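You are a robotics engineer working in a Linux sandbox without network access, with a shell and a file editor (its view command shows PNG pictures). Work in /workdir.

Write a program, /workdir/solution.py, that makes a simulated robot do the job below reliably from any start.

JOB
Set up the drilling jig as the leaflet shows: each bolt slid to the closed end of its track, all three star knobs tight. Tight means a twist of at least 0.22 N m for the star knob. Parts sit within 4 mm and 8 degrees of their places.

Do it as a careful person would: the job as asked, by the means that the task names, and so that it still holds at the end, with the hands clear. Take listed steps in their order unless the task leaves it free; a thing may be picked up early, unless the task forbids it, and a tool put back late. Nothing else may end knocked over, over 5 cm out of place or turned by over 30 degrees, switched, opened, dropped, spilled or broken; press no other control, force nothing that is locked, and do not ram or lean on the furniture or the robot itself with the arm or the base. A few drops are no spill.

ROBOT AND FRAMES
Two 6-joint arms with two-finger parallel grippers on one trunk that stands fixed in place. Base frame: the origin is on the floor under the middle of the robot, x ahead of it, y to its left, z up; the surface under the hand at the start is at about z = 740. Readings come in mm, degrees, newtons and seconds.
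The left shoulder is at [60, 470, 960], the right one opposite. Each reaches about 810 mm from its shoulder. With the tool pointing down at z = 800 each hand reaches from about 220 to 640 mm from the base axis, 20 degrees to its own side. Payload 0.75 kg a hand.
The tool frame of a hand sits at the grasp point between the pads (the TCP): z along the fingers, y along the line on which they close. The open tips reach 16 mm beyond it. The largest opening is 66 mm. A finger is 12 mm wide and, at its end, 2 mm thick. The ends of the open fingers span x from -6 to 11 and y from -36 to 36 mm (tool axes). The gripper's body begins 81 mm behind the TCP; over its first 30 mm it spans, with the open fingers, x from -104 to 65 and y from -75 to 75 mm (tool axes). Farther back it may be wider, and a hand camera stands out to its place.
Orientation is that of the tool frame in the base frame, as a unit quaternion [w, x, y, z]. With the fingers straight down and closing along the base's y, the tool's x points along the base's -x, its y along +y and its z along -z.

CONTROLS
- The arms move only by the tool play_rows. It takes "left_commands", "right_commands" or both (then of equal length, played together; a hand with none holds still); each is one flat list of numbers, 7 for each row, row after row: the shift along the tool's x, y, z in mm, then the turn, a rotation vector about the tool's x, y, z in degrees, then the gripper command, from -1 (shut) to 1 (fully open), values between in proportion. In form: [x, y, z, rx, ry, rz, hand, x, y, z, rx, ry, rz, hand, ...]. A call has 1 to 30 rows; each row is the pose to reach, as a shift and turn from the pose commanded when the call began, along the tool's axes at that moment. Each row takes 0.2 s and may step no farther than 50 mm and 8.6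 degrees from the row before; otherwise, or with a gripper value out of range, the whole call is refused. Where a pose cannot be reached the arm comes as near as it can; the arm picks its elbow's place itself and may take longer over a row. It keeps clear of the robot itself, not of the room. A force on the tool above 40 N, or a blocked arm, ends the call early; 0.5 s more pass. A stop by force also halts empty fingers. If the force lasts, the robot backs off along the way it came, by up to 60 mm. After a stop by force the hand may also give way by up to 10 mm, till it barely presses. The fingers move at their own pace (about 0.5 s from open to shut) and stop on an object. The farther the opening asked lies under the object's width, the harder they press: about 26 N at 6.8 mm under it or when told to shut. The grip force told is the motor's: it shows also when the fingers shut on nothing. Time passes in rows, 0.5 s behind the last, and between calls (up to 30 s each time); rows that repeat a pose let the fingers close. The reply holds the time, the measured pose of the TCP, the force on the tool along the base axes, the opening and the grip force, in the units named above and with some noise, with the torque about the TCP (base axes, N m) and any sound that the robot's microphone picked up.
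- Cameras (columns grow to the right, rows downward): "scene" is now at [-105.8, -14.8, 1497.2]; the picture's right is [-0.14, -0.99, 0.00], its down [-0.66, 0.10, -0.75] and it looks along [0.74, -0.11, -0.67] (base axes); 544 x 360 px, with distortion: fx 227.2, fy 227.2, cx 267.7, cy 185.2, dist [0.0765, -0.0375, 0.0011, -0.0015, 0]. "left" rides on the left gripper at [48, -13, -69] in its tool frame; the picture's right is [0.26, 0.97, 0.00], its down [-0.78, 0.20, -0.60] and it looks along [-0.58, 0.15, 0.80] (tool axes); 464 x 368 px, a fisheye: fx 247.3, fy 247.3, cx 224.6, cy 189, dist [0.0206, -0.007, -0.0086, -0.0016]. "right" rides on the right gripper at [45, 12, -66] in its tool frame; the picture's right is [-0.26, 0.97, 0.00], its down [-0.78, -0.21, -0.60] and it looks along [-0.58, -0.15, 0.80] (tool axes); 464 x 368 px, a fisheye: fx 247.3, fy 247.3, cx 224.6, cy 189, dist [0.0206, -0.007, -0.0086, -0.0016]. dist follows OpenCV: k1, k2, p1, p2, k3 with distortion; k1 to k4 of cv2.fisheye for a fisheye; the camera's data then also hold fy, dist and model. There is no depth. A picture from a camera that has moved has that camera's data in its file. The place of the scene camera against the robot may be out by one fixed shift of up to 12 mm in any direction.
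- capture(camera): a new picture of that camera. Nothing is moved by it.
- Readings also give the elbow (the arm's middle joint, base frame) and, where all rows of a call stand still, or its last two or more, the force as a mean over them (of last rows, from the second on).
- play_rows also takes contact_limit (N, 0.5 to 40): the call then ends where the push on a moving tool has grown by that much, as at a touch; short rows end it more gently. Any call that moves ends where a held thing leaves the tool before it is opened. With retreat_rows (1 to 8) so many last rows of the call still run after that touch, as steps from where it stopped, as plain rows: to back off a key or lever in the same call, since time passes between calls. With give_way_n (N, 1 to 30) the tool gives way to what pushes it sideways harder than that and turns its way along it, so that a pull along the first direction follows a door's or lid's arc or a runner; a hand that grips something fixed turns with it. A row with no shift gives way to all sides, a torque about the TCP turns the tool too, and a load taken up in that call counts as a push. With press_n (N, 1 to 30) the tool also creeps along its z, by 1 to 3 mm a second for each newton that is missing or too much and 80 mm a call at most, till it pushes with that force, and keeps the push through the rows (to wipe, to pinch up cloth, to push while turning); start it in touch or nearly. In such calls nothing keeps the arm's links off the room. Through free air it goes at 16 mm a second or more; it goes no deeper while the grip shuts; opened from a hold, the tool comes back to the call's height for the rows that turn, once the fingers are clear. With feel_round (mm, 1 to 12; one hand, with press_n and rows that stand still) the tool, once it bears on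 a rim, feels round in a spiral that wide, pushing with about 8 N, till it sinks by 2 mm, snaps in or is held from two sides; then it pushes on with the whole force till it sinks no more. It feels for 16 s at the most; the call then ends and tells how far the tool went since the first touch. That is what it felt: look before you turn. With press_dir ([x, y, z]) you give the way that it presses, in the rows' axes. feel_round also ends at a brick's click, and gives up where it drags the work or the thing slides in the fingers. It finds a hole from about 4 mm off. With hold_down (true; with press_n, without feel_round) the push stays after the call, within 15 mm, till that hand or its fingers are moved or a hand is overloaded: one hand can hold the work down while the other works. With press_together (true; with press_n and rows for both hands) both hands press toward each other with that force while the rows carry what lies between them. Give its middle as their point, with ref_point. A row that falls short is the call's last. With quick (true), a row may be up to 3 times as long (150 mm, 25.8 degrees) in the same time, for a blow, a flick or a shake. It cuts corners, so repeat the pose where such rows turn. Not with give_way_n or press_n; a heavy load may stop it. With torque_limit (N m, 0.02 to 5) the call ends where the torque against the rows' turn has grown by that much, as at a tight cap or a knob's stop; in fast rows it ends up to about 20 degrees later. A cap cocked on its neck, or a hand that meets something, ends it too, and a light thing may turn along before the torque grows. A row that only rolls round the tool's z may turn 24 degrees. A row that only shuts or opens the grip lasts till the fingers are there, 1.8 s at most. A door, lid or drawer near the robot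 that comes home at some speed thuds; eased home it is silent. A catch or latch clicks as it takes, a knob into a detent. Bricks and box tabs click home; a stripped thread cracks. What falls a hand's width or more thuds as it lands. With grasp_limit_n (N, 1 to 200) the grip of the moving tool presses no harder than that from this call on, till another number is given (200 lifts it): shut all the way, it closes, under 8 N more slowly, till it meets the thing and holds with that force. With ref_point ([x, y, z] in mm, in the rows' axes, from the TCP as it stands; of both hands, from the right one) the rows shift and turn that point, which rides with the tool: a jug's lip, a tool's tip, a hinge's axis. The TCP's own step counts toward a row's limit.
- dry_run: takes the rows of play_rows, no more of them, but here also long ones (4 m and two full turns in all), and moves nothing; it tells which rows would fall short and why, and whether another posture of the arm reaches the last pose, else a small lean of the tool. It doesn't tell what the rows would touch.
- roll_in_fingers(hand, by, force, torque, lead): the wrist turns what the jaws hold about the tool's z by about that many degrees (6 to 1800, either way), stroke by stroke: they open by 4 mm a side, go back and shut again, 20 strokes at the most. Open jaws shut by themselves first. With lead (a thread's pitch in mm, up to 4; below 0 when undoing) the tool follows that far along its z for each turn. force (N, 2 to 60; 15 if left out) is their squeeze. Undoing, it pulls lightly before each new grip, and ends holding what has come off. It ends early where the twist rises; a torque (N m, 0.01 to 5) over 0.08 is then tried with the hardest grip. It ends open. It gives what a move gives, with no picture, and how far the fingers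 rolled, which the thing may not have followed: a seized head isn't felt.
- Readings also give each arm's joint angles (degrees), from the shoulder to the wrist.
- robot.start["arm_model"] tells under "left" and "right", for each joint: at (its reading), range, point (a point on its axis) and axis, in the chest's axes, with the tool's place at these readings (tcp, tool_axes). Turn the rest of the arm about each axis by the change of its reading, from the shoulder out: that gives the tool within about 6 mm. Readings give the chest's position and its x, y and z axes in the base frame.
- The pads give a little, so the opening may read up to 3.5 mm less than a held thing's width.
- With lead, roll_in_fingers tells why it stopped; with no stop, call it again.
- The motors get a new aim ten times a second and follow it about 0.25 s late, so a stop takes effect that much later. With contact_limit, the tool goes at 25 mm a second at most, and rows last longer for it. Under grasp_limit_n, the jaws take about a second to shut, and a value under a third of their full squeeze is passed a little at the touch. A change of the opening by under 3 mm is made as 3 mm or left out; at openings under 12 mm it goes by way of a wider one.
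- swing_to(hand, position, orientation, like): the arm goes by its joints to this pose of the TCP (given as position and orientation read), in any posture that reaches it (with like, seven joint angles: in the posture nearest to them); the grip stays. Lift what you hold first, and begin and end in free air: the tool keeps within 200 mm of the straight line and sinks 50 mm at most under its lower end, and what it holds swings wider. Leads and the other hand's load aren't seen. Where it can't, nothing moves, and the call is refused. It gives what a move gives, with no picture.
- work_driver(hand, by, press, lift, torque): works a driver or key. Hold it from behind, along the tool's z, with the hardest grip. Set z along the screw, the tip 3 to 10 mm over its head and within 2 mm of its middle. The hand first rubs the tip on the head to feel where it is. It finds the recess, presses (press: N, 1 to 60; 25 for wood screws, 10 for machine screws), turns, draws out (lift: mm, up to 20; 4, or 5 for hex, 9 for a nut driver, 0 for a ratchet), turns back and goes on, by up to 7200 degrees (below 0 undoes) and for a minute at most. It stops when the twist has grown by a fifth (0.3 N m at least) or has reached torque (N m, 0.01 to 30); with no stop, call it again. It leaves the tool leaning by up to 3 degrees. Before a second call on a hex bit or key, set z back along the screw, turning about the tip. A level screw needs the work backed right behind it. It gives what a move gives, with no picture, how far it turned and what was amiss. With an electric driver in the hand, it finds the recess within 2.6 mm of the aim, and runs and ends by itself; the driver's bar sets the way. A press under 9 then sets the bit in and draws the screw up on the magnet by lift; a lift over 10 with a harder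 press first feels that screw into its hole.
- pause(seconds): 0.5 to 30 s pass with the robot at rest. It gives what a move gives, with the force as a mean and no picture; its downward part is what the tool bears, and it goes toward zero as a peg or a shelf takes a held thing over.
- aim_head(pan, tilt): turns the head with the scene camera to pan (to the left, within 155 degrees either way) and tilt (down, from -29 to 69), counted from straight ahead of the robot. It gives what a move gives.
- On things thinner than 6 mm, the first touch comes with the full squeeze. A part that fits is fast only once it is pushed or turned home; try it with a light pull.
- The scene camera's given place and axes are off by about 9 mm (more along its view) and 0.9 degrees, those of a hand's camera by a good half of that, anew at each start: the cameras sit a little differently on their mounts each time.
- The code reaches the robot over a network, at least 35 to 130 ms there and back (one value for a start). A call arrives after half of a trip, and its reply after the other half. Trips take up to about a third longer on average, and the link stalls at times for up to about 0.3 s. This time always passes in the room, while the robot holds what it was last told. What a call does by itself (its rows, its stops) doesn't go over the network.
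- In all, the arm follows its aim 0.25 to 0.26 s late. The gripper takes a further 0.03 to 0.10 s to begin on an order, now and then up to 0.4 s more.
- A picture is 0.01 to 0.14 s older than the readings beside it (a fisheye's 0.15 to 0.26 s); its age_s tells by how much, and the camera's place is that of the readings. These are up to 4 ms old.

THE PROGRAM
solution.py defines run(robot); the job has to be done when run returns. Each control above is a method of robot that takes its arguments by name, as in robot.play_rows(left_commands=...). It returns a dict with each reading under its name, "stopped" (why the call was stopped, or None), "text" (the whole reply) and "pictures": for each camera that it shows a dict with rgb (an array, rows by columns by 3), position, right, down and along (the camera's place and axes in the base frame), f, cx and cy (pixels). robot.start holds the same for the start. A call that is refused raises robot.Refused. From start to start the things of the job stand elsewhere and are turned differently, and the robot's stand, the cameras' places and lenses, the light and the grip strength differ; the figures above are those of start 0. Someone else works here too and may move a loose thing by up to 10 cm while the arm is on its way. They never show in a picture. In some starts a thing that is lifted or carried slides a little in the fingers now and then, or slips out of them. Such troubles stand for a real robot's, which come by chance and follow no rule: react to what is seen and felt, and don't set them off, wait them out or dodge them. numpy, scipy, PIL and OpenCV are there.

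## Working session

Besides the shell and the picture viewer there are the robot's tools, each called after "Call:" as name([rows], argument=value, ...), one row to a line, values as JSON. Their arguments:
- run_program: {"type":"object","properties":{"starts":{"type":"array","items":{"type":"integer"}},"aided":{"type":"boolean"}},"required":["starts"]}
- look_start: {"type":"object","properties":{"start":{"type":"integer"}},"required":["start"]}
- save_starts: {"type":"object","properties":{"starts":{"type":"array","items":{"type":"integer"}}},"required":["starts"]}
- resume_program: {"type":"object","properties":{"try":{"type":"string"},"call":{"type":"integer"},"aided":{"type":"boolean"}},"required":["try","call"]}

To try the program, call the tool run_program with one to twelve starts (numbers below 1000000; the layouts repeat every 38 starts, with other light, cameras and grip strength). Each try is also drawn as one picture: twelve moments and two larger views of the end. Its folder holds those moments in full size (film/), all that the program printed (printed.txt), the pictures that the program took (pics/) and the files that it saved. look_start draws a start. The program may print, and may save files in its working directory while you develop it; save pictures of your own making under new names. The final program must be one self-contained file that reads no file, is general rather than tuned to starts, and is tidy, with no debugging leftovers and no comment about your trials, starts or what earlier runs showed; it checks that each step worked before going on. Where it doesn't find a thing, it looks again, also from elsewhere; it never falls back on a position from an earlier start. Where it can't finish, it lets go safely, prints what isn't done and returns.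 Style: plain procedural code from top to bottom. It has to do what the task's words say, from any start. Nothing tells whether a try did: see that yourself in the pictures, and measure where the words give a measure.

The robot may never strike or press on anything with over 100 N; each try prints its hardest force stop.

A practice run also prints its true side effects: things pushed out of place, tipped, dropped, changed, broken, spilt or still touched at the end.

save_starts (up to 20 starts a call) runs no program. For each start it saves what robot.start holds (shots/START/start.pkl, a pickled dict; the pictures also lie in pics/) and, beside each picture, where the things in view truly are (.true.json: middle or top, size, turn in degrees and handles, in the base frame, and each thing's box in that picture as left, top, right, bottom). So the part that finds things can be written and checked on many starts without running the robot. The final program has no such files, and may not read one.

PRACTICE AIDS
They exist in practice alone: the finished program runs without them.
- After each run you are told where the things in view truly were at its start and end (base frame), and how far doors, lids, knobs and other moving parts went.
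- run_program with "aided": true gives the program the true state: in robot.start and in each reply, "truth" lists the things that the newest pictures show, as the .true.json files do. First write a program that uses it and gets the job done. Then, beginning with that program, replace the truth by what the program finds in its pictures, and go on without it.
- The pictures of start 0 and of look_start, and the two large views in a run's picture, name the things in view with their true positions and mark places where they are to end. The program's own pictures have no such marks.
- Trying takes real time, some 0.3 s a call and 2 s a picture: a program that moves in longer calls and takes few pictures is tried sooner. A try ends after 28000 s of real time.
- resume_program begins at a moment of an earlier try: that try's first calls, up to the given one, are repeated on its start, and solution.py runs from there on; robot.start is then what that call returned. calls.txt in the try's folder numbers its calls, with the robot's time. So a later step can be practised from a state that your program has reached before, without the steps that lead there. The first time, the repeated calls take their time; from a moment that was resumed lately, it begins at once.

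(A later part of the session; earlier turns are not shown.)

View /workdir/tmp/a.png

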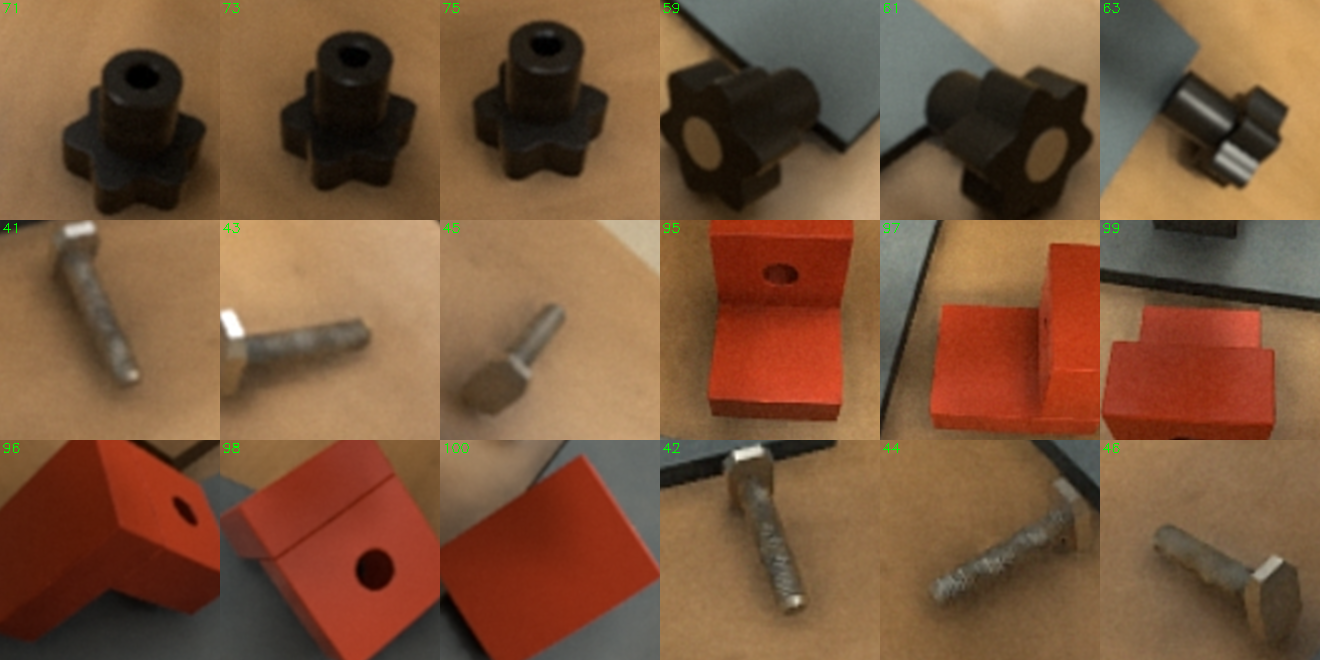

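```bash
cd /workdir && cat src/a_geometry.py src/b_models.py
```

```text
"""Set up the drilling jig: insert, two bolts, fence, two knobs, third bolt, stop, third knob.

Lengths are in mm and angles in degrees. A pose is a 4 x 4 matrix in the room's frame.
"""
import cv2
import numpy as np
from numpy.linalg import inv, norm
from scipy.optimize import least_squares
from scipy.spatial.transform import Rotation

TABLE = 740.0
SIDES = {'left': 1, 'right': -1}
UP = np.array([0.0, 0.0, 1.0])
DOWN = np.diag([-1.0, 1.0, -1.0, 1.0])


class Trouble(Exception):
    """A step did not go as planned."""


# ---------------------------------------------------------------- poses

def shift(x=0.0, y=0.0, z=0.0):
    pose = np.eye(4)
    pose[:3, 3] = x, y, z
    return pose


def turn(axis, degrees):
    i, j = {'x': (1, 2), 'y': (2, 0), 'z': (0, 1)}[axis]
    pose = np.eye(4)
    pose[i, i] = pose[j, j] = np.cos(np.radians(degrees))
    pose[j, i] = np.sin(np.radians(degrees))
    pose[i, j] = -pose[j, i]
    return pose


def nudge(step):
    """The pose given by a shift and a rotation vector."""
    pose = shift(*step[:3])
    pose[:3, :3] = cv2.Rodrigues(np.radians(np.asarray(step[3:], float)))[0]
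    return pose


def gap(start, end):
    """Shift and rotation vector from one pose to another, along the first one's axes."""
    step = inv(start) @ end
    return np.r_[step[:3, 3], Rotation.from_matrix(step[:3, :3]).as_rotvec(degrees=True)]


def between(start, end, count):
    """Evenly spaced poses along the straight way, without the first."""
    step = gap(start, end)
    return [start @ nudge(step * k / count) for k in range(1, count + 1)]


def apply(pose, points):
    return np.asarray(points, float) @ np.swapaxes(pose[..., :3, :3], -1, -2) + pose[..., None, :3, 3]


def spot(pose, x=0.0, y=0.0, z=0.0):
    return pose[..., :3, :] @ np.array([x, y, z, 1.0])


def unit(vectors):
    return vectors / (norm(vectors, axis=-1, keepdims=True) + 1e-9)


def heading(pose):
    return np.degrees(np.arctan2(pose[..., 1, 0], pose[..., 0, 0]))


def tilt(pose):
    return np.degrees(np.arccos(np.clip(pose[..., 2, 2], -1, 1)))


def wrap(angle, period=360.0):
    return (angle + period / 2) % period - period / 2


def flat(x, y, yaw, z=TABLE):
    return shift(x, y, z) @ turn('z', yaw)


def lattice(*axes):
    return np.stack(np.meshgrid(*axes, indexing='ij'), -1).reshape(-1, len(axes)).astype(float)


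def span(half, step):
    return np.arange(-half, half + step / 2, step)


# ---------------------------------------------------------------- arm kinematics

ELBOW_OFFSET, UPPER_ARM, FOREARM, HAND = 60.0, 300.0, 300.0, 199.75
JOINT_LOW = np.array([-120, -60, 25, -150, 14, -168])
JOINT_HIGH = np.array([120, 68, 150, 150, 116, 168])


def shoulder(side):
    return np.array([60.0, 470.0 * SIDES[side], 960.0])


def forward(side, q):
    """The tool's pose at six joint angles."""
    return (shift(*shoulder(side)) @ turn('z', q[0]) @ turn('y', q[1]) @ shift(ELBOW_OFFSET, 0, UPPER_ARM)
            @ turn('y', q[2]) @ shift(z=FOREARM) @ turn('z', q[3]) @ turn('y', q[4]) @ turn('z', q[5])
            @ shift(z=HAND))


def inverse(side, poses):
    """The joint angles for one tool pose or a stack of them; out of reach the elbow comes out straight."""
    x, y, z = np.moveaxis(spot(poses, z=-HAND) - shoulder(side), -1, 0)
    upper, out = np.hypot(ELBOW_OFFSET, UPPER_ARM), np.hypot(x, y)
    far, slope, swing = np.hypot(out, z), np.arctan2(out, z), np.arctan2(y, x)
    lift = slope - np.arccos(np.clip((upper ** 2 + far ** 2 - FOREARM ** 2) / (2 * upper * far), -1, 1))
    lift -= np.arctan2(ELBOW_OFFSET, UPPER_ARM)
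    pitch = slope + np.arccos(np.clip((FOREARM ** 2 + far ** 2 - upper ** 2) / (2 * FOREARM * far), -1, 1))
    cs, ss, cp, sp = np.cos(swing), np.sin(swing), np.cos(pitch), np.sin(pitch)
    axes = np.array([[cs * cp, ss * cp, -sp], [-ss, cs, 0 * cs], [cs * sp, ss * sp, cp]])
    wrist = np.einsum('ik...,...kj->ij...', axes, poses[..., :3, :3])
    return np.degrees(np.stack([swing, lift, pitch - lift, np.arctan2(wrist[1, 2], wrist[0, 2]),
                                np.arccos(np.clip(wrist[2, 2], -1, 1)), np.arctan2(wrist[2, 1], -wrist[2, 0])], -1))


def true_pose(side, errors, q):
    """The tool's pose once six joint offsets and a shift of the shoulder are allowed for."""
    return shift(*errors[6:]) @ forward(side, q + errors[:6])


def joints_for(arm, poses):
    return inverse(arm['side'], shift(*-arm['errors'][6:]) @ poses) - arm['errors'][:6]


def strain(arm, poses):
    """How awkward tool poses are for an arm: 0 is easy, infinite is out of reach."""
    q = joints_for(arm, poses)
    margin = np.minimum(q - JOINT_LOW, JOINT_HIGH - q)
    cost = (np.maximum(1 - margin / [10, 6, 20, 70, 20, 40], 0) ** 2).sum(-1)
    return np.where((margin > 0).all(-1), cost, np.inf)


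# ---------------------------------------------------------------- shapes
# A shape is a set of points on edges. Each has the edge's direction, the side on which the colour
# named by its tint lies, and the normals of the two faces that meet there (zero for a plain line).
# Convex solids tell what is hidden and where there is no room.

BRIGHT, DARK, ANY = (1, 0, 0), (-1, 0, 0), (0, 0, 0)
WOOD, YELLOW, RED = (0.5, 1.2, 0), (0.15, 1.5, 0), (0, 0, 1.2)


def line(start, end, inward, tint, count, faces=((0, 0, 0), (0, 0, 0))):
    start, end = np.array(start, float), np.array(end, float)
    return [np.r_[start + (end - start) * (k + 0.5) / count, (end - start) / count, inward, tint, np.ravel(faces)]
            for k in range(count)]


def circle(radius, count=24, x=0.0, y=0.0):
    angles = np.arange(count) * 2 * np.pi / count
    return np.c_[x + radius * np.cos(angles), y + radius * np.sin(angles)]


def rectangle(x0, x1, y0, y1):
    return np.array([[x0, y0], [x1, y0], [x1, y1], [x0, y1]], float)


def outward(outline):
    sides = np.roll(outline, -1, 0) - outline
    return unit(np.c_[sides[:, 1], -sides[:, 0], np.zeros(len(outline))])


def ring(outline, z, tint):
    """A painted outline, counter-clockwise, with the tint inside."""
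    return [row for a, b, normal in zip(outline, np.roll(outline, -1, 0), outward(outline))
            for row in line([*a, z], [*b, z], -normal, tint, int(np.ceil(norm(b - a) / 3)))]


def prism(outline, z0, z1, tint, spacing, rims=(-1, 1)):
    """The edges of a counter-clockwise outline drawn out along z; rims names the ends that show."""
    rows, normals = [], outward(outline)
    for k, (a, b) in enumerate(zip(outline, np.roll(outline, -1, 0))):
        for end in rims:
            z, faces = z1 if end > 0 else z0, np.array([normals[k], end * UP])
            rows += line([*a, z], [*b, z], -faces.sum(0), tint, int(np.ceil(norm(b - a) / spacing)), faces)
        faces = normals[[k - 1, k]]
        rows += line([*a, z0], [*a, z1], -faces.sum(0), tint, int(np.ceil((z1 - z0) / spacing)), faces)
    return rows


def solid(outline, z0, z1):
    """A convex prism as planes; a point is inside where all of plane . (x, y, z, 1) are negative."""
    normals = outward(outline)
    return np.vstack([np.c_[normals, -(normals[:, :2] * outline).sum(1)], [0, 0, -1, z0], [0, 0, 1, -z1]])


def block(x0, x1, y0, y1, z0, z1):
    return solid(rectangle(x0, x1, y0, y1), z0, z1)


def shape(rows, solids=(), creases=0.0, frame=np.eye(4)):
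    rows = np.array(rows).reshape(-1, 6, 3)
    turned = rows @ frame[:3, :3].T
    return {'at': turned[:, 0] + frame[:3, 3], 'along': turned[:, 1], 'inward': unit(turned[:, 2]),
            'tint': rows[:, 3], 'faces': turned[:, 4:], 'solids': [s @ inv(frame) for s in solids],
            'creases': creases}


BASE_TOP, TRACK_X, TRACK_END, TRACK_DEPTH = 26.0, 100.0, 78.0, 8.0
POCKET, POCKET_HALF, POCKET_DEPTH = (19.7, -42.3), 25.4, 10.3
FENCE_TOP, FLANGE_TOP, FENCE_TRACK, FENCE_END, FENCE_HOLE = 32.0, 18.0, -25.2, -50.0, 20.6


def base_shape():
    """The plywood base: x along its length, y toward the closed ends of the tracks."""
    (px, py), half, notch, gate, top = POCKET, POCKET_HALF, 44.8, 13.9, BASE_TOP
    rows = line([-150, 100, top], [150, 100, top], [0, -1, 0], BRIGHT, 75)
    for a, b in ((-150, -112), (-88, 88), (112, 150)):
        rows += line([a, -100, top], [b, -100, top], [0, 1, 0], BRIGHT, (b - a) // 4)
    for s in (-1, 1):
        rows += line([s * 150, -100, top], [s * 150, 100, top], [-s, 0, 0], BRIGHT, 50)
        rows += line([s * TRACK_X - 4.3, TRACK_END, top], [s * TRACK_X + 4.3, TRACK_END, top], [0, 1, 0], BRIGHT, 4)
        rows += line([px - half, py + s * half, top], [px + half, py + s * half, top], [0, s, 0], BRIGHT, 16)
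        rows += line([px + s * notch, py - gate, top], [px + s * notch, py + gate, top], [s, 0, 0], BRIGHT, 10)
        for k in (-1, 1):
            x = k * TRACK_X
            rows += line([x + s * 9.5, -98, top], [x + s * 9.5, TRACK_END, top], [s, 0, 0], YELLOW, 45)
            rows += line([x + s * 4.3, -90, top], [x + s * 4.3, TRACK_END, top], [s, 0, 0], ANY, 30)
            corner = [px + s * half, py + k * gate, top]
            rows += line(corner, [px + s * half, py + k * half, top], [s, 0, 0], BRIGHT, 4)
            rows += line(corner, [px + s * notch, py + k * gate, top], [0, k, 0], BRIGHT, 6)
    return shape(rows)


def fence_shape():
    """The fence: x toward the open end of its track, y toward the flange."""
    front, wall, back, top, low = -40.5, -10.0, 40.5, FENCE_TOP, FLANGE_TOP
    rows = line([-150, front, top], [150, front, top], [0, 1, 0], BRIGHT, 75)
    rows += line([-150, wall, top], [150, wall, top], [0, -1, 0], BRIGHT, 75)
    rows += line([-150, wall, low], [150, wall, low], [0, 1, 0], BRIGHT, 75)
    rows += line([-150, back, low], [150, back, low], [0, -1, 0], BRIGHT, 75)
    rows += line([-150, front, top], [-150, wall, top], [1, 0, 0], BRIGHT, 10)
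    rows += line([FENCE_END, FENCE_TRACK - 4.3, top], [FENCE_END, FENCE_TRACK + 4.3, top], [-1, 0, 0], BRIGHT, 4)
    for s in (-1, 1):
        rows += line([s * 150, wall, low], [s * 150, back, low], [-s, 0, 0], BRIGHT, 15)
        rows += line([150, FENCE_TRACK + s * 9.5, top], [150, FENCE_TRACK + s * 15.2, top], [-1, 0, 0], BRIGHT, 3)
        rows += line([FENCE_END, FENCE_TRACK + s * 9.5, top], [148, FENCE_TRACK + s * 9.5, top], [0, s, 0], WOOD, 50)
        rows += line([FENCE_END, FENCE_TRACK + s * 4.3, top], [140, FENCE_TRACK + s * 4.3, top], [0, s, 0], ANY, 30)
        rows += ring(circle(4.7, 16, s * TRACK_X, FENCE_HOLE), low, DARK)
    return shape(rows, [block(-150, 150, front, wall, 0, top), block(-150, 150, wall - 1, back, 0, low)])


def finger_shape(width, frame):
    """The outline of the two fingers near their tips, in the given frame."""
    rows = []
    for s in (-1, 1):
        y = s * width / 2
        rows += line([-1, y + s * 0.13, 14.7], [-24.6, y + s * 6.65, -50.7], [1, 0, 0], DARK, 30)
        rows += line([0.5, y, 16], [8.5, y, 16], [0, 0, -1], DARK, 8)
        rows += line([9.7, y + s * 1.57, 15], [15.8, y + s * 15.2, -15.7], [-1, 0, -1], DARK, 20)
    return shape(rows, frame=frame)
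```

```bash
cd /workdir && cat src/c_vision.py src/d_motion.py
```

```text
# ---------------------------------------------------------------- pictures and fitting

CHANNELS = np.array([[1 / 3, 1 / 3, 1 / 3], [0.5, 0.5, -1], [1, -1, 0]], np.float32)


def given_place(picture):
    """The camera's pose as the robot reports it."""
    pose = shift(*picture['position'])
    u, _, v = np.linalg.svd(np.array([picture['right'], picture['down'], picture['along']]).T)
    pose[:3, :3] = u @ v
    return pose


def project(view, points):
    """Pixels of points given in the camera's frame."""
    x, y, z = np.moveaxis(points, -1, 0)
    k = [float(c) for c in view['dist']]
    if view['model'] == 'fisheye':
        r = np.sqrt(x * x + y * y) + 1e-6
        angle = np.minimum(np.arctan2(r, z), 1.35)
        a2 = angle * angle
        scale = angle * (1 + a2 * (k[0] + a2 * (k[1] + a2 * (k[2] + a2 * k[3])))) / r
        u, v = x * scale, y * scale
    else:
        a, b = x / z, y / z
        r2 = np.minimum(a * a + b * b, 3)
        scale = 1 + r2 * (k[0] + r2 * (k[1] + r2 * k[4]))
        u = a * scale + 2 * k[2] * a * b + k[3] * (r2 + 2 * a * a)
        v = b * scale + k[2] * (r2 + 2 * b * b) + 2 * k[3] * a * b
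    return np.stack([view['f'] * u + view['cx'], view['fy'] * v + view['cy']], -1)


def pixels(view, points):
    return project(view, apply(inv(view['eye']), points))


def sample(image, uv):
    return cv2.remap(image, np.ascontiguousarray(uv, np.float32), None, cv2.INTER_LINEAR)


def develop(picture, eye):
    """A view: the picture with its camera's pose, its brightness, yellow and red, and their slopes."""
    view = {key: picture[key] for key in ('rgb', 'f', 'fy', 'cx', 'cy', 'dist', 'model')}
    image = cv2.GaussianBlur(picture['rgb'].astype(np.float32), (0, 0), 0.7)
    level = 8 * (cv2.GaussianBlur(image, (0, 0), 3) + 25)
    view['slopes'] = [cv2.Sobel(image, cv2.CV_32F, a, 1 - a) / level @ CHANNELS.T for a in (1, 0)]
    view['tone'] = np.log(image + 25) @ CHANNELS.T
    view['eye'] = eye
    view['free'] = np.zeros(image.shape[:2], np.float32)
    view['free'][2:-2, 2:-2] = 1
    if view['model'] == 'fisheye':
        v, u = np.indices(image.shape[:2])
        view['free'][np.hypot(u - view['cx'], v - view['cy']) > 248] = 0
    return view


def mask_fingers(view, mount, width):
    outline = np.array([[-45, 12, -100], [-26, 6, -50], [-2, -0.6, 16.8], [10.5, -0.6, 16.8], [17, 14, -15],
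                        [24, 45, -42], [40, 130, -70], [-45, 130, -100]], float)
    dense = np.concatenate([np.linspace(a, b, 12) for a, b in zip(outline, np.roll(outline, -1, 0))])
    for s in (-1, 1):
        uv = project(view, apply(inv(mount), (dense + [0, width / 2, 0]) * [1, s, 1]))
        cv2.fillPoly(view['free'], [np.round(uv).astype(np.int32)], 0)


def blocked(points, rays, length, solids):
    """Whether the rays from the points run through one of the solids within that length."""
    hit = np.zeros(len(points), bool)
    for planes in solids:
        rate = rays @ planes[:, :3].T
        reach = -(points @ planes[:, :3].T + planes[:, 3] + 0.25) / np.where(np.abs(rate) < 1e-9, 1e-9, rate)
        enter = np.where(rate <= -1e-9, reach, 0).max(1)
        hit |= np.maximum(enter, 0) < np.minimum(np.where(rate > -1e-9, reach, 1e9).min(1), length)
    return hit


def showing(view, model, pose, screens=()):
    """The edge points of a shape that a camera can see: place, direction across, tint and length."""
    eye = spot(inv(pose) @ view['eye'])
    facing = np.einsum('mfk,mk->mf', model['faces'], eye - model['at'])
    crease = (facing > 0).all(1)
    sharp = (model['faces'][:, 0] * model['faces'][:, 1]).sum(1) < 0.5
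    keep = np.nonzero(~(facing < 0).all(1) & (~crease | sharp))[0]
    at, crease, plain = model['at'][keep], crease[keep], ~model['faces'][keep].any((1, 2))
    far = norm(eye - at, axis=1)
    rays = (eye - at) / far[:, None]
    crease |= ~plain & blocked(at, -rays, 1e3, model['solids'])
    across = np.cross(model['along'][keep], rays)
    length = norm(across, axis=1) * view['f'] / far
    across = unit(across) * np.where((across * model['inward'][keep]).sum(1) < 0, -1, 1)[:, None]
    weight = np.minimum(length / 4, 1.5) * np.where(crease, model['creases'], 1)
    seen = (weight > 0) & ~blocked(at, rays, far, model['solids'] + [planes @ pose for planes in screens])
    return at[seen], across[seen], (model['tint'][keep] * ~crease[:, None])[seen], weight[seen]


def trace(view, uv, normals, tints, reach):
    """For each point, how far along its normal the likeliest edge lies, and how clear that edge is."""
    steps = span(np.ceil(2 * reach) / 2 + 0.5, 0.5)
    probes = uv[:, None] + steps[:, None] * normals[:, None]
    du, dv = (sample(slope, probes) for slope in view['slopes'])
    nu, nv = normals[:, 0, None, None], normals[:, 1, None, None]
    over, along, signed = du * nu + dv * nv, dv * nu - du * nv, tints.any(1)[:, None]
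    rise = np.where(signed, (over * tints[:, None]).sum(2), norm(over, axis=2))
    skew = np.where(signed, np.abs((along * tints[:, None]).sum(2)), norm(along, axis=2))
    strength = np.maximum(rise - 1.2 * skew, 0) * (sample(view['free'], probes) > 0.5)
    peak = (rise[:, 1:-1] >= rise[:, :-2]) & (rise[:, 1:-1] > rise[:, 2:])
    merit = peak * (strength / (strength + 0.06))[:, 1:-1] * np.exp(-(steps[1:-1] / reach) ** 2)
    row, k = np.arange(len(uv)), merit.argmax(1) + 1
    a, b, c = rise[row, k - 1], rise[row, k], rise[row, k + 1]
    offset = steps[k] + 0.5 * np.clip(0.5 * (a - c) / np.minimum(a - 2 * b + c, -1e-9), -0.5, 0.5)
    found = (strength[row, k] * (merit.max(1) > 0)) ** 2
    return offset, found / (found + 0.025 ** 2)


def refine(views, model, pose, spread, reaches=(8, 5, 3, 2, 2), expected=None, screens=()):
    """Fit a shape to the edges in some views.

    The pose is believed to lie within spread (mm and degrees along its own axes) of the expected one.
    The result holds the pose, the share of the edges that was found there, and the fit's information.
    """
    expected = pose if expected is None else expected
    prior = np.diag(1 / np.square(spread)) if np.ndim(spread) == 1 else spread
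    for reach in reaches:
        rows = [np.zeros((0, 9))]
        for view in views:
            at, across, tints, weight = showing(view, model, pose, screens)
            camera = inv(view['eye']) @ pose
            uv = project(view, apply(camera, at))
            free = sample(view['free'], uv[None])[0] > 0.9 if len(at) else []
            if not np.any(free):
                continue
            at, across, tints, weight, uv = at[free], across[free], tints[free], weight[free], uv[free]
            rates = np.stack([project(view, apply(camera, at + 0.05 * e)) - uv for e in np.eye(3)], 1) / 0.05
            sight = unit(at - spot(inv(camera)))
            tangent = unit(np.einsum('mk,mku->mu', np.cross(across, sight), rates))
            normals = tangent[:, ::-1] * [1, -1]
            pull = np.einsum('mku,mu->mk', rates, normals)
            sign = np.sign((pull * across).sum(1))[:, None]
            offset, clear = trace(view, uv, normals * sign, tints, reach)
            rows.append(np.c_[pull * sign, np.radians(np.cross(at, pull * sign)), offset, clear, weight])
        rows = np.concatenate(rows)
        slope, (offset, clear, weight) = rows[:, :6], rows[:, 6:].T
        step, home = np.zeros(6), gap(pose, expected)
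        for scale in np.geomspace(reach / 2, max(0.35, reach / 8), 6):
            trust = weight * clear / (1 + ((slope @ step - offset) / scale) ** 2) / max(scale, 0.5) ** 2 / 8
            information = slope.T @ (slope * trust[:, None])
            step = np.linalg.solve(information + prior, slope.T @ (trust * offset) + prior @ home)
        pose = pose @ nudge(step)
    found = (weight * clear * np.exp(-(slope @ step - offset) ** 2)).sum()
    return {'pose': pose, 'match': found / (weight.sum() + 2), 'found': found, 'information': information}


def sweep(views, model, poses, shifts, width, count, screens=()):
    """Score each pose at each shift by the contrast across its edges; return the best few that differ."""
    scores = np.zeros((len(poses), len(shifts)))
    for score, pose in zip(scores, poses):
        seen = np.zeros(len(shifts))
        total = 0.0
        for view in views:
            at, across, tints, weight = showing(view, model, pose, screens)
            if not len(at):
                continue
            chosen = np.searchsorted(np.cumsum(weight), (np.arange(48) + 0.5) / 48 * weight.sum())
            at, across, tints = at[chosen], across[chosen], tints[chosen].astype(np.float32)
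            camera = inv(view['eye'])
            probes = apply(camera @ pose, np.r_[at + width * across, at - width * across]).astype(np.float32)
            uv = project(view, probes + (shifts @ camera[:3, :3].T).astype(np.float32)[:, None])
            tone, free = sample(view['tone'], uv), sample(view['free'], uv)
            step, free = tone[:, :48] - tone[:, 48:], free[:, :48] * free[:, 48:]
            rise = np.where(tints.any(1), np.einsum('smk,mk->sm', step, tints),
                            np.sqrt(np.einsum('smk,smk->sm', step, step)) - 0.04)
            score += (free * rise / (np.abs(rise) + 0.12)).sum(1)
            seen += free.sum(1)
            total += 48
        score /= np.maximum(seen, 0.5 * total + 1)
    best, origins = [], np.array([pose[:3, 3] for pose in poses])[:, None] + shifts
    turns = np.array([pose[:3, :3].ravel() for pose in poses])
    for _ in range(count):
        p, s = np.unravel_index(scores.argmax(), scores.shape)
        best.append((scores[p, s], shift(*shifts[s]) @ poses[p]))
        alike = norm(turns - turns[p], axis=1) < 0.6
        scores[alike[:, None] & (norm(origins - origins[p, s], axis=2) < 3 * width)] = -1
    return best


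def search(views, model, poses, shifts, width, spread, count=4, reaches=(10, 6, 4, 3, 2, 2), screens=()):
    """The best fit of a shape that starts from one of many coarse guesses."""
    fits = [refine(views, model, pose, spread, reaches, screens=screens)
            for _, pose in sweep(views, model, poses, shifts, width, count, screens)]
    return max(fits, key=lambda fit: fit['match'])


# ---------------------------------------------------------------- moving an arm

FRICTION = np.array([0.27, 0.65, 0.45, 0.12, 0.1, 0.2])
FULL_WIDTH = 66.0


def read_pose(reply, side):
    w, x, y, z = reply[side + '_orientation']
    pose = shift(*reply[side + '_position'])
    pose[:3, :3] = Rotation.from_quat([x, y, z, w]).as_matrix()
    return pose


def new_arm(robot, side):
    pose = read_pose(robot.start, side)
    q = inverse(side, pose)
    return {'robot': robot, 'side': side, 'errors': np.zeros(9), 'command': pose, 'q': q, 'aim': q,
            'way': np.zeros(6), 'sag': np.zeros(6), 'friction': FRICTION.copy(), 'opening': FULL_WIDTH,
            'width': robot.start[side + '_width'], 'reply': robot.start, 'load': None, 'mount': None,
            'given_mount': inv(pose) @ given_place(robot.start['pictures'][side])}


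def tool(arm):
    return true_pose(arm['side'], arm['errors'], arm['q'])


def note(arm, reply):
    arm['reply'], arm['width'] = reply, reply[arm['side'] + '_width']
    arm['q'] = inverse(arm['side'], read_pose(reply, arm['side']))


def resume(arm):
    """After the robot has moved the arm by itself, take the command to be where the arm now is."""
    arm['aim'], arm['way'] = arm['q'], np.zeros(6)
    arm['command'] = forward(arm['side'], arm['q'] + arm['sag'])


def drive(arm, path, free=True, pace=(45.0, 8.0), rest=0, **options):
    """Play a path of joint angles, leading each joint by what its sag and friction will hold back.

    In free air the lag that remains at the end corrects the estimates of both.
    """
    side, before, old_way = arm['side'], arm['q'], arm['way']
    poses = [arm['command']]
    for q in path:
        arm['way'] = np.where(np.abs(q - arm['aim']) > 0.01, np.sign(q - arm['aim']), arm['way'])
        arm['aim'] = q
        pose = forward(side, q + arm['sag'] + arm['way'] * arm['friction'])
        step = gap(poses[-1], pose)
        poses += between(poses[-1], pose, 1 + int(max(norm(step[:3]) / pace[0], norm(step[3:]) / pace[1])))
    poses = poses[1:] + poses[-1:] * rest
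    for first in range(0, len(poses), 30):
        rows = [[*gap(arm['command'], pose), 2 * arm['opening'] / FULL_WIDTH - 1] for pose in poses[first:first + 30]]
        reply = arm['robot'].play_rows(**{side + '_commands': [float(v) for v in np.ravel(rows)]}, **options)
        arm['command'] = poses[first:first + 30][-1]
        note(arm, reply)
        if reply['stopped']:
            resume(arm)
            raise Trouble(f"the {side} arm was stopped ({reply['stopped']})")
    if free:
        late = np.clip(arm['aim'] - arm['q'], -2, 2)
        turned_back = (arm['way'] * old_way < 0) & (norm((arm['q'] - before)[:3]) < 4)
        share = 0.35 * turned_back * np.clip(late, -0.5, 0.5)
        arm['friction'] = np.clip(arm['friction'] + share * arm['way'], 0.5 * FRICTION, 1.7 * FRICTION)
        arm['sag'] = arm['sag'] + late - share
        arm['aim'] = arm['q']


def glide(arm, goal, step=15.0, start=None, **options):
    """Move the tool along a straight line."""
    start = true_pose(arm['side'], arm['errors'], arm['aim']) if start is None else start
    way = gap(start, goal)
    path = between(start, goal, 1 + int(max(norm(way[:3]) / step, norm(way[3:]) / 6)))
    drive(arm, joints_for(arm, np.array(path)), **options)


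def settle(arm, goal, point=(0, 0, 0), within=0.4, tries=6):
    """Bring a point that rides with the tool to where the goal pose has it."""
    for _ in range(tries):
        now = tool(arm)
        miss, askew = spot(goal, *point) - spot(now, *point), norm(gap(now, goal)[3:])
        if norm(miss) < within and askew < 0.3 + within:
            break
        q = joints_for(arm, goal)
        drive(arm, [np.where(np.abs(q - arm['q']) > [0.02, 0.03, 0.05, 0.25, 0.2, 0.25], q, arm['q'])])
    return norm(spot(goal, *point) - spot(tool(arm), *point))


def reachable(arm, pose):
    """The pose, drawn in toward the shoulder if the wrist could not get that far."""
    wrist = spot(pose, z=-HAND) - shoulder(arm['side']) - arm['errors'][6:]
    excess = norm(wrist[:2]) - np.sqrt(598.0 ** 2 - wrist[2] ** 2)
    return shift(*-max(excess, 0) * unit(wrist[:2])) @ pose


def travel(arm, goal, height, **options):
    """Go up to a height, over to the goal by the joints, and down to it."""
    start = tool(arm)
    ends = [reachable(arm, shift(z=max(height - pose[2, 3], 0)) @ pose) for pose in (start, goal)]
    first, last = joints_for(arm, np.array(ends))
    path = between(start, ends[0], 1 + int(norm(spot(ends[0]) - spot(start)) / 20))
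    count = 2 + int(max(np.abs(last - first).max() / 7, norm(spot(ends[1]) - spot(ends[0])) / 35))
    for share in np.arange(1, count + 1) / count:
        pose = true_pose(arm['side'], arm['errors'], first + share * (last - first))
        level = ends[0][2, 3] + share * (ends[1][2, 3] - ends[0][2, 3])
        path.append(reachable(arm, shift(z=max(level - pose[2, 3], 0)) @ pose))
    path += between(ends[1], goal, 1 + int(norm(spot(ends[1]) - spot(goal)) / 20))
    path = joints_for(arm, np.array(path))
    path[:, 3:] = np.clip(path[:, 3:], JOINT_LOW[3:] - 4, JOINT_HIGH[3:] + 4)
    drive(arm, path, **options)


def set_fingers(arm, opening, **options):
    arm['opening'] = float(np.clip(opening, 0, FULL_WIDTH))
    row = [0.0] * 6 + [2 * arm['opening'] / FULL_WIDTH - 1]
    note(arm, arm['robot'].play_rows(**{arm['side'] + '_commands': row * 2}, **options))


def park(arm):
    travel(arm, shift(330, 470 * SIDES[arm['side']], 960) @ DOWN, 920)


def snap(arm):
    """A view from the hand's camera."""
    side = arm['side']
    picture = arm['robot'].capture(camera=side)['pictures'][side]
    arm['q'] = inverse(side, given_place(picture) @ inv(arm['given_mount']))
    view = develop(picture, None if arm['mount'] is None else tool(arm) @ arm['mount'])
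    view['q'], view['tool'] = arm['q'], tool(arm)
    if arm['mount'] is not None:
        mask_fingers(view, arm['mount'], arm['width'])
    return view
```

```bash
cd /workdir && cat src/e_calibration.py devtail.py off.py x1.py build.py
```

```text
# ---------------------------------------------------------------- calibration

BASE, FENCE = base_shape(), fence_shape()
ATTITUDES = np.array([turn('z', toward) @ turn('y', -lean) @ turn('z', roll - toward) @ DOWN
                      for lean in (0, 15, 30, 45) for toward in range(0, 360 if lean else 1, 30)
                      for roll in range(0, 360, 15)])


def find_mount(arm):
    """Find where the hand's camera sits from the outline of the fingers in its picture."""
    s = SIDES[arm['side']]
    usual = shift(48, -12.5 * s, -68.5)
    u, _, v = np.linalg.svd([[0.256 * s, -0.7765, -0.5765], [0.967, 0.2065 * s, 0.152 * s], [0, -0.596, 0.803]])
    usual[:3, :3] = u @ v
    view = dict(snap(arm), eye=np.eye(4))
    model = finger_shape(arm['width'], inv(usual))
    fit = max((refine([view], model, shift(z=z), [3, 3, 7, 0.3, 0.3, 0.3], (30, 20, 15, 10, 6, 4, 3, 3), np.eye(4))
               for z in span(18, 6)), key=lambda fit: fit['match'])
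    arm['mount'] = usual @ inv(fit['pose'])
    return fit['match']


def viewpoints(arm, point, distance, floor):
    """Tool poses above a floor that show the point between the finger tips, with their strain."""
    camera = spot(arm['mount'])
    seen = camera + distance * unit(np.array([12, 0, 16]) - camera)
    poses = ATTITUDES.copy()
    poses[:, :3, 3] = point - spot(ATTITUDES, *seen)
    cost = strain(arm, poses)
    lowest = apply(poses, gripper_points(FULL_WIDTH))[..., 2].min(1)
    good = np.isfinite(cost) & (lowest > floor)
    return poses[good], cost[good]


def gripper_points(width):
    """Points on the outside of the fingers, the camera and the gripper's body."""
    finger = [(x, y, z) for z, xs, ys in ((16, (-1.5, 9), (0, 2.5)), (8, (-4, 11), (0.5, 6)), (0, (-7, 12.5), (1.5, 10)),
                                          (-16, (-12, 16), (3, 17)), (-35, (-19, 21), (5, 36)))
              for x in xs for y in ys]
    fingers = [(x, s * (y + width / 2), z) for x, y, z in finger for s in (-1, 1)]
    return np.r_[fingers, lattice([35, 62], [-32, 0, 32], [-60]), lattice([-104, -50, 10, 65], [-75, -25, 25, 75], [-81])]


def look_over(cell):
    picture = cell['robot'].capture(camera='scene')['pictures']['scene']
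    return develop(picture, given_place(picture))


def base_in_scene(view):
    poses = [flat(490, 40, yaw) for yaw in range(0, 360, 6)]
    return search([view], BASE, poses, lattice(span(176, 8), span(240, 8), [0]), 6, [20, 20, 3, 0.5, 0.5, 8], 6, (4, 3, 2, 1.5))


def solve_errors(cell):
    """Joint offsets and shoulder shifts of both arms that best explain all sightings of the base."""
    places = np.array(cell['base_places'])
    sides = list(SIDES)

    def residuals(x):
        errors, now = x[:18].reshape(2, 9), x[18:].reshape(-1, 3)
        misses = [weight @ gap(true_pose(side, errors[sides.index(side)], q) @ seen, flat(*now[k]))
                  for side, q, seen, weight, k in cell['sightings']]
        return np.r_[np.ravel(misses), (errors / np.repeat([2.5, 8], [6, 3])).ravel(), ((now - places) / [25, 25, 3]).ravel()]

    start = np.r_[np.ravel([cell[side]['errors'] for side in sides]), places.ravel()]
    x = least_squares(residuals, start, loss='soft_l1', f_scale=2, max_nfev=30).x
    for side, errors in zip(sides, x[:18].reshape(2, 9)):
        cell[side]['errors'] = errors
    cell['base'] = flat(*x[-3:])


def sight_base(cell, arm, rough):
    """Look at the base and let the sighting correct the arm's model."""
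    view = snap(arm)
    if rough:
        poses = [cell['base'] @ turn('z', flip + yaw) for flip in (0, 180) for yaw in span(9, 3)]
        fit = search([view], BASE, poses, lattice(span(84, 6), span(84, 6), span(30, 15)), 5,
                     [20, 20, 20, 5, 5, 5], 10, (20, 14, 10, 6, 4, 3, 2, 2))
    else:
        poses = [cell['base'] @ turn('z', yaw) for yaw in span(4, 2)]
        fit = search([view], BASE, poses, lattice(span(21, 3), span(21, 3), span(12, 6)), 3,
                     [10, 10, 10, 3, 3, 3], 5, (14, 10, 6, 4, 3, 2, 2))
    if fit['match'] < 0.55:
        return False
    if gap(cell['base'], fit['pose'])[5] ** 2 > 90 ** 2:
        cell['base_places'][-1][2] += 180
    doubt = inv(fit['information'] + 1e-3 * np.eye(6)) + np.diag(np.repeat([0.6, 0.2], 3) ** 2)
    cell['sightings'].append((arm['side'], view['q'], inv(view['tool']) @ fit['pose'],
                              np.linalg.cholesky(inv(doubt)).T, len(cell['base_places']) - 1))
    solve_errors(cell)
    return True


def calibrate(cell, arm, count):
    """Sight the base from postures that differ as much as they can."""
    used = [q for side, q, *_ in cell['sightings'] if side == arm['side']]
    tried = list(used)
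    for _ in range(count + 3):
        options = [viewpoints(arm, spot(cell['base'], z=BASE_TOP), distance, TABLE + 80) for distance in (175, 240)]
        poses, cost = (np.concatenate(column) for column in zip(*options))
        cost += 0.03 * np.maximum(apply(poses, gripper_points(FULL_WIDTH))[..., 0].max(1) - cell['base'][0, 3] - 60, 0)
        q = joints_for(arm, poses)
        if used:
            cost -= np.min([norm((q - old) / [20, 25, 30, 50, 30, 150], axis=1) for old in tried], 0)
        else:
            cost += np.abs(q[:, [3, 5]]).sum(1) / 60 + sum(norm(q - old, axis=1) < 25 for old in tried)
        travel(arm, poses[cost.argmin()], TABLE + 130, rest=2)
        tried.append(arm['q'])
        if sight_base(cell, arm, len(used) < 2):
            used.append(arm['q'])
            count -= 1
            if not count:
                return
    raise Trouble('the base was not recognised')


def begin(robot):
    cell = {'robot': robot, 'sightings': [], 'base_places': []}
    for side in SIDES:
        cell[side] = new_arm(robot, side)
        park(cell[side])
        find_mount(cell[side])
    robot.aim_head(pan=0, tilt=52)
    cell['scene'] = look_over(cell)
    cell['base'] = base_in_scene(cell['scene'])['pose']
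    cell['base_places'].append([*cell['base'][:2, 3], heading(cell['base'])])
    for side in SIDES:
        calibrate(cell, cell[side], 4)
        park(cell[side])
    return cell




# ================= development hooks
import pickle, os, sys, time, json
np.set_printoptions(precision=1, suppress=True, linewidth=200)
DEV = {'n': 0, 'views': None, 'truth': {}, 'log': None, 't0': time.process_time()}
def say(*a):
    with open('notes.txt', 'a') as f: print('[%d]' % DEV['n'], *a, file=f)
class Logged:
    def __init__(s, robot):
        s.r = robot; s.start = robot.start; s.Refused = robot.Refused
        DEV['log'] = open('log.pkl', 'wb'); DEV['views'] = open('views.pkl', 'wb'); DEV['last'] = robot.start
        DEV['truth'] = robot.start.get('truth')
    def __getattr__(s, name):
        def call(**k):
            DEV['n'] += 1
            r = getattr(s.r, name)(**k)
            if r.get('truth') is not None and name == 'capture': DEV['truth'] = r['truth']
            pickle.dump((DEV['n'], name, k, {a: b for a, b in r.items() if a != 'pictures'}), DEV['log']); DEV['log'].flush()
            return r
        return call
def keep_view(view, **more):
    v = {k: x for k, x in view.items() if k not in ('slopes', 'tone', 'free')}
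    view['n'] = DEV['n']; v.update(more, n=DEV['n'], truth=DEV['truth'], tag=DEV.get('tag'))
    pickle.dump(v, DEV['views']); DEV['views'].flush()
    return view
_snap, _look_over = snap, look_over
def snap(arm): return keep_view(_snap(arm), side=arm['side'], mount=arm['mount'], width=arm['width'], errors=arm['errors'])
def look_over(cell): return keep_view(_look_over(cell), side='scene')
def strip(x):
    if isinstance(x, dict): return {k: strip(v) for k, v in x.items() if k not in ('robot', 'scene', 'pictures', 'slopes', 'tone', 'free', 'rgb')}
    return x
def checkpoint(cell, name):
    pickle.dump((DEV['n'], strip(cell)), open('ck_%s.pkl' % name, 'wb')); say('checkpoint', name)
def restore(robot, path):
    DEV['n'], cell = pickle.load(open('/workdir/runs/' + path, 'rb')); cell['robot'] = robot
    for side in SIDES: cell[side]['robot'] = robot
    return cell
from lib import *
import pickle,sys,time,glob,json
np.set_printoptions(precision=1,suppress=True,linewidth=200)
def records(path):
    out=[]
    with open(path,'rb') as f:
        while True:
            try: out.append(pickle.load(f))
            except Exception: return out
def views(run): return records('/workdir/runs/%s/views.pkl'%run)
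def ready(v):
    w=dict(v); w.update(develop(v,v['eye']))
    if v.get('mount') is not None: mask_fingers(w,v['mount'],v['width'])
    return w
def save(n,im): cv2.imwrite(n,np.ascontiguousarray(im[...,::-1]))
def draw(v,mts=(),scale=1.,around=None,half=60,mask=False):
    im=v['rgb'].copy()
    if mask: im[v['free']<.5]=im[v['free']<.5]//2+np.uint8([0,0,100])
    im=cv2.resize(im,None,fx=scale,fy=scale,interpolation=cv2.INTER_CUBIC)
    for m,T in mts:
        at=showing(v,m,T)[0]
        for u in pixels(v,apply(T,at)) if len(at) else []:
            x,y=np.round((u+.5)*scale-.5).astype(int)
            if 0<=x<im.shape[1]-1 and 0<=y<im.shape[0]-1: im[y:y+1+(scale>2),x:x+1+(scale>2)]=(0,255,0) if scale>1.2 else (255,0,255)
    if around is not None:
        u=(pixels(v,np.array([around],float))[0]*scale).astype(int); h=int(half*scale)
        im=cv2.getRectSubPix(im,(2*h,2*h),(float(u[0]),float(u[1])))
    im=np.ascontiguousarray(im[::-1,::-1] if v['model']=='fisheye' else im)
    cv2.putText(im,str(v.get('n','')),(2,12),0,.45,(0,255,0))
    return im
def tile(ims,cols):
    h=max(i.shape[0] for i in ims); w=max(i.shape[1] for i in ims)
    W=np.zeros((h*((len(ims)+cols-1)//cols),w*cols,3),np.uint8)
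    for k,i in enumerate(ims): W[k//cols*h:k//cols*h+i.shape[0],k%cols*w:k%cols*w+i.shape[1]]=i
    return W
def rectify(v,o,eu,ev,ur,vr,res,step=0):
    U,V=np.meshgrid(np.arange(ur[0],ur[1],res),np.arange(vr[1],vr[0],-res))
    uv=pixels(v,np.array(o)+U[...,None]*np.array(eu)+V[...,None]*np.array(ev)).astype(np.float32)
    im=cv2.remap(v['rgb'],uv,None,cv2.INTER_CUBIC); g=im.copy()
    if step:
        for u in np.arange(np.ceil(ur[0]/step)*step,ur[1],step):
            x=int(round((u-ur[0])/res)); cv2.line(g,(x,0),(x,im.shape[0]),(0,0,255),1); cv2.putText(im,'%g'%u,(x+2,10),0,.35,(0,255,0))
        for w in np.arange(np.ceil(vr[0]/step)*step,vr[1],step):
            y=int(round((vr[1]-w)/res)); cv2.line(g,(0,y),(im.shape[1],y),(0,0,255),1); cv2.putText(im,'%g'%w,(0,y-2),0,.35,(0,255,0))
    return cv2.addWeighted(g,.25,im,.75,0)
def truth(s):
    seen={}
    for c in ('scene','left','right'):
        for t in json.load(open(f'/workdir/shots/{s%38}/pics/000_{c}.true.json'))['things']: seen[(t['name'],tuple(t['centre']))]=t
    return list(seen.values())
def run(robot):
    robot=Logged(robot)
    cell=begin(robot); checkpoint(cell,'cal'); T={}
    def add():
        for t in DEV['truth']: T[(t['name'],)+tuple(np.round(np.array(t['centre'])/20))]=t
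    look_over(cell); add()
    for side,names in (('left',('track bolt','star knob')),('right',('fence stop','backing insert'))):
        arm=cell[side]; s=SIDES[side]; DEV['tag']='survey'
        for x,y in ((380,240),(500,240),(620,240),(620,410),(500,410),(380,410)):
            p=np.array([x,s*y,750.]); poses,cost=viewpoints(arm,p,235,TABLE+80); q=joints_for(arm,poses); d=unit(spot(poses@arm['mount'])-p)
            travel(arm,poses[(cost+np.abs(q[:,[3,5]]).sum(1)/80+3*np.abs(d[:,2]-.93)).argmin()],TABLE+130,rest=2); snap(arm); add()
        for t in [t for t in T.values() if t['name'] in names]:
            DEV['tag']=t; p=np.array(t['centre'])
            o=[viewpoints(arm,p,d,TABLE+55) for d in (135,150,175)]; poses=np.concatenate([a for a,b in o]); cost=np.concatenate([b+k for k,(a,b) in enumerate(o)])
            if not len(cost): say('no view',t); continue
            dirs=unit(spot(poses@arm['mount'])-p); used=[]; q=joints_for(arm,poses)
            for k in range(3):
                c=cost*.15+np.abs(q-arm['q']).max(1)/400+1.5*np.abs(dirs[:,2]-.8)-(np.minimum(np.min([norm(dirs-u,axis=1) for u in used],0),.7) if used else 0)
                i=c.argmin(); used.append(dirs[i]); travel(arm,poses[i],TABLE+90,rest=2); snap(arm)
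        park(arm)
    pickle.dump(list(T.values()),open('things.pkl','wb'))
import sys,glob
s=''.join(open(f).read() for f in sorted(glob.glob('/workdir/src/[a-y]_*.py')))
open('/workdir/lib.py','w').write(s)
if len(sys.argv)>1:
    if sys.argv[1]=='final': s+=open('/workdir/src/z_run.py').read()
    else: s+=open('/workdir/devtail.py').read()+'\n'+open(sys.argv[1]).read()
    open('/workdir/solution.py','w').write(s)
```

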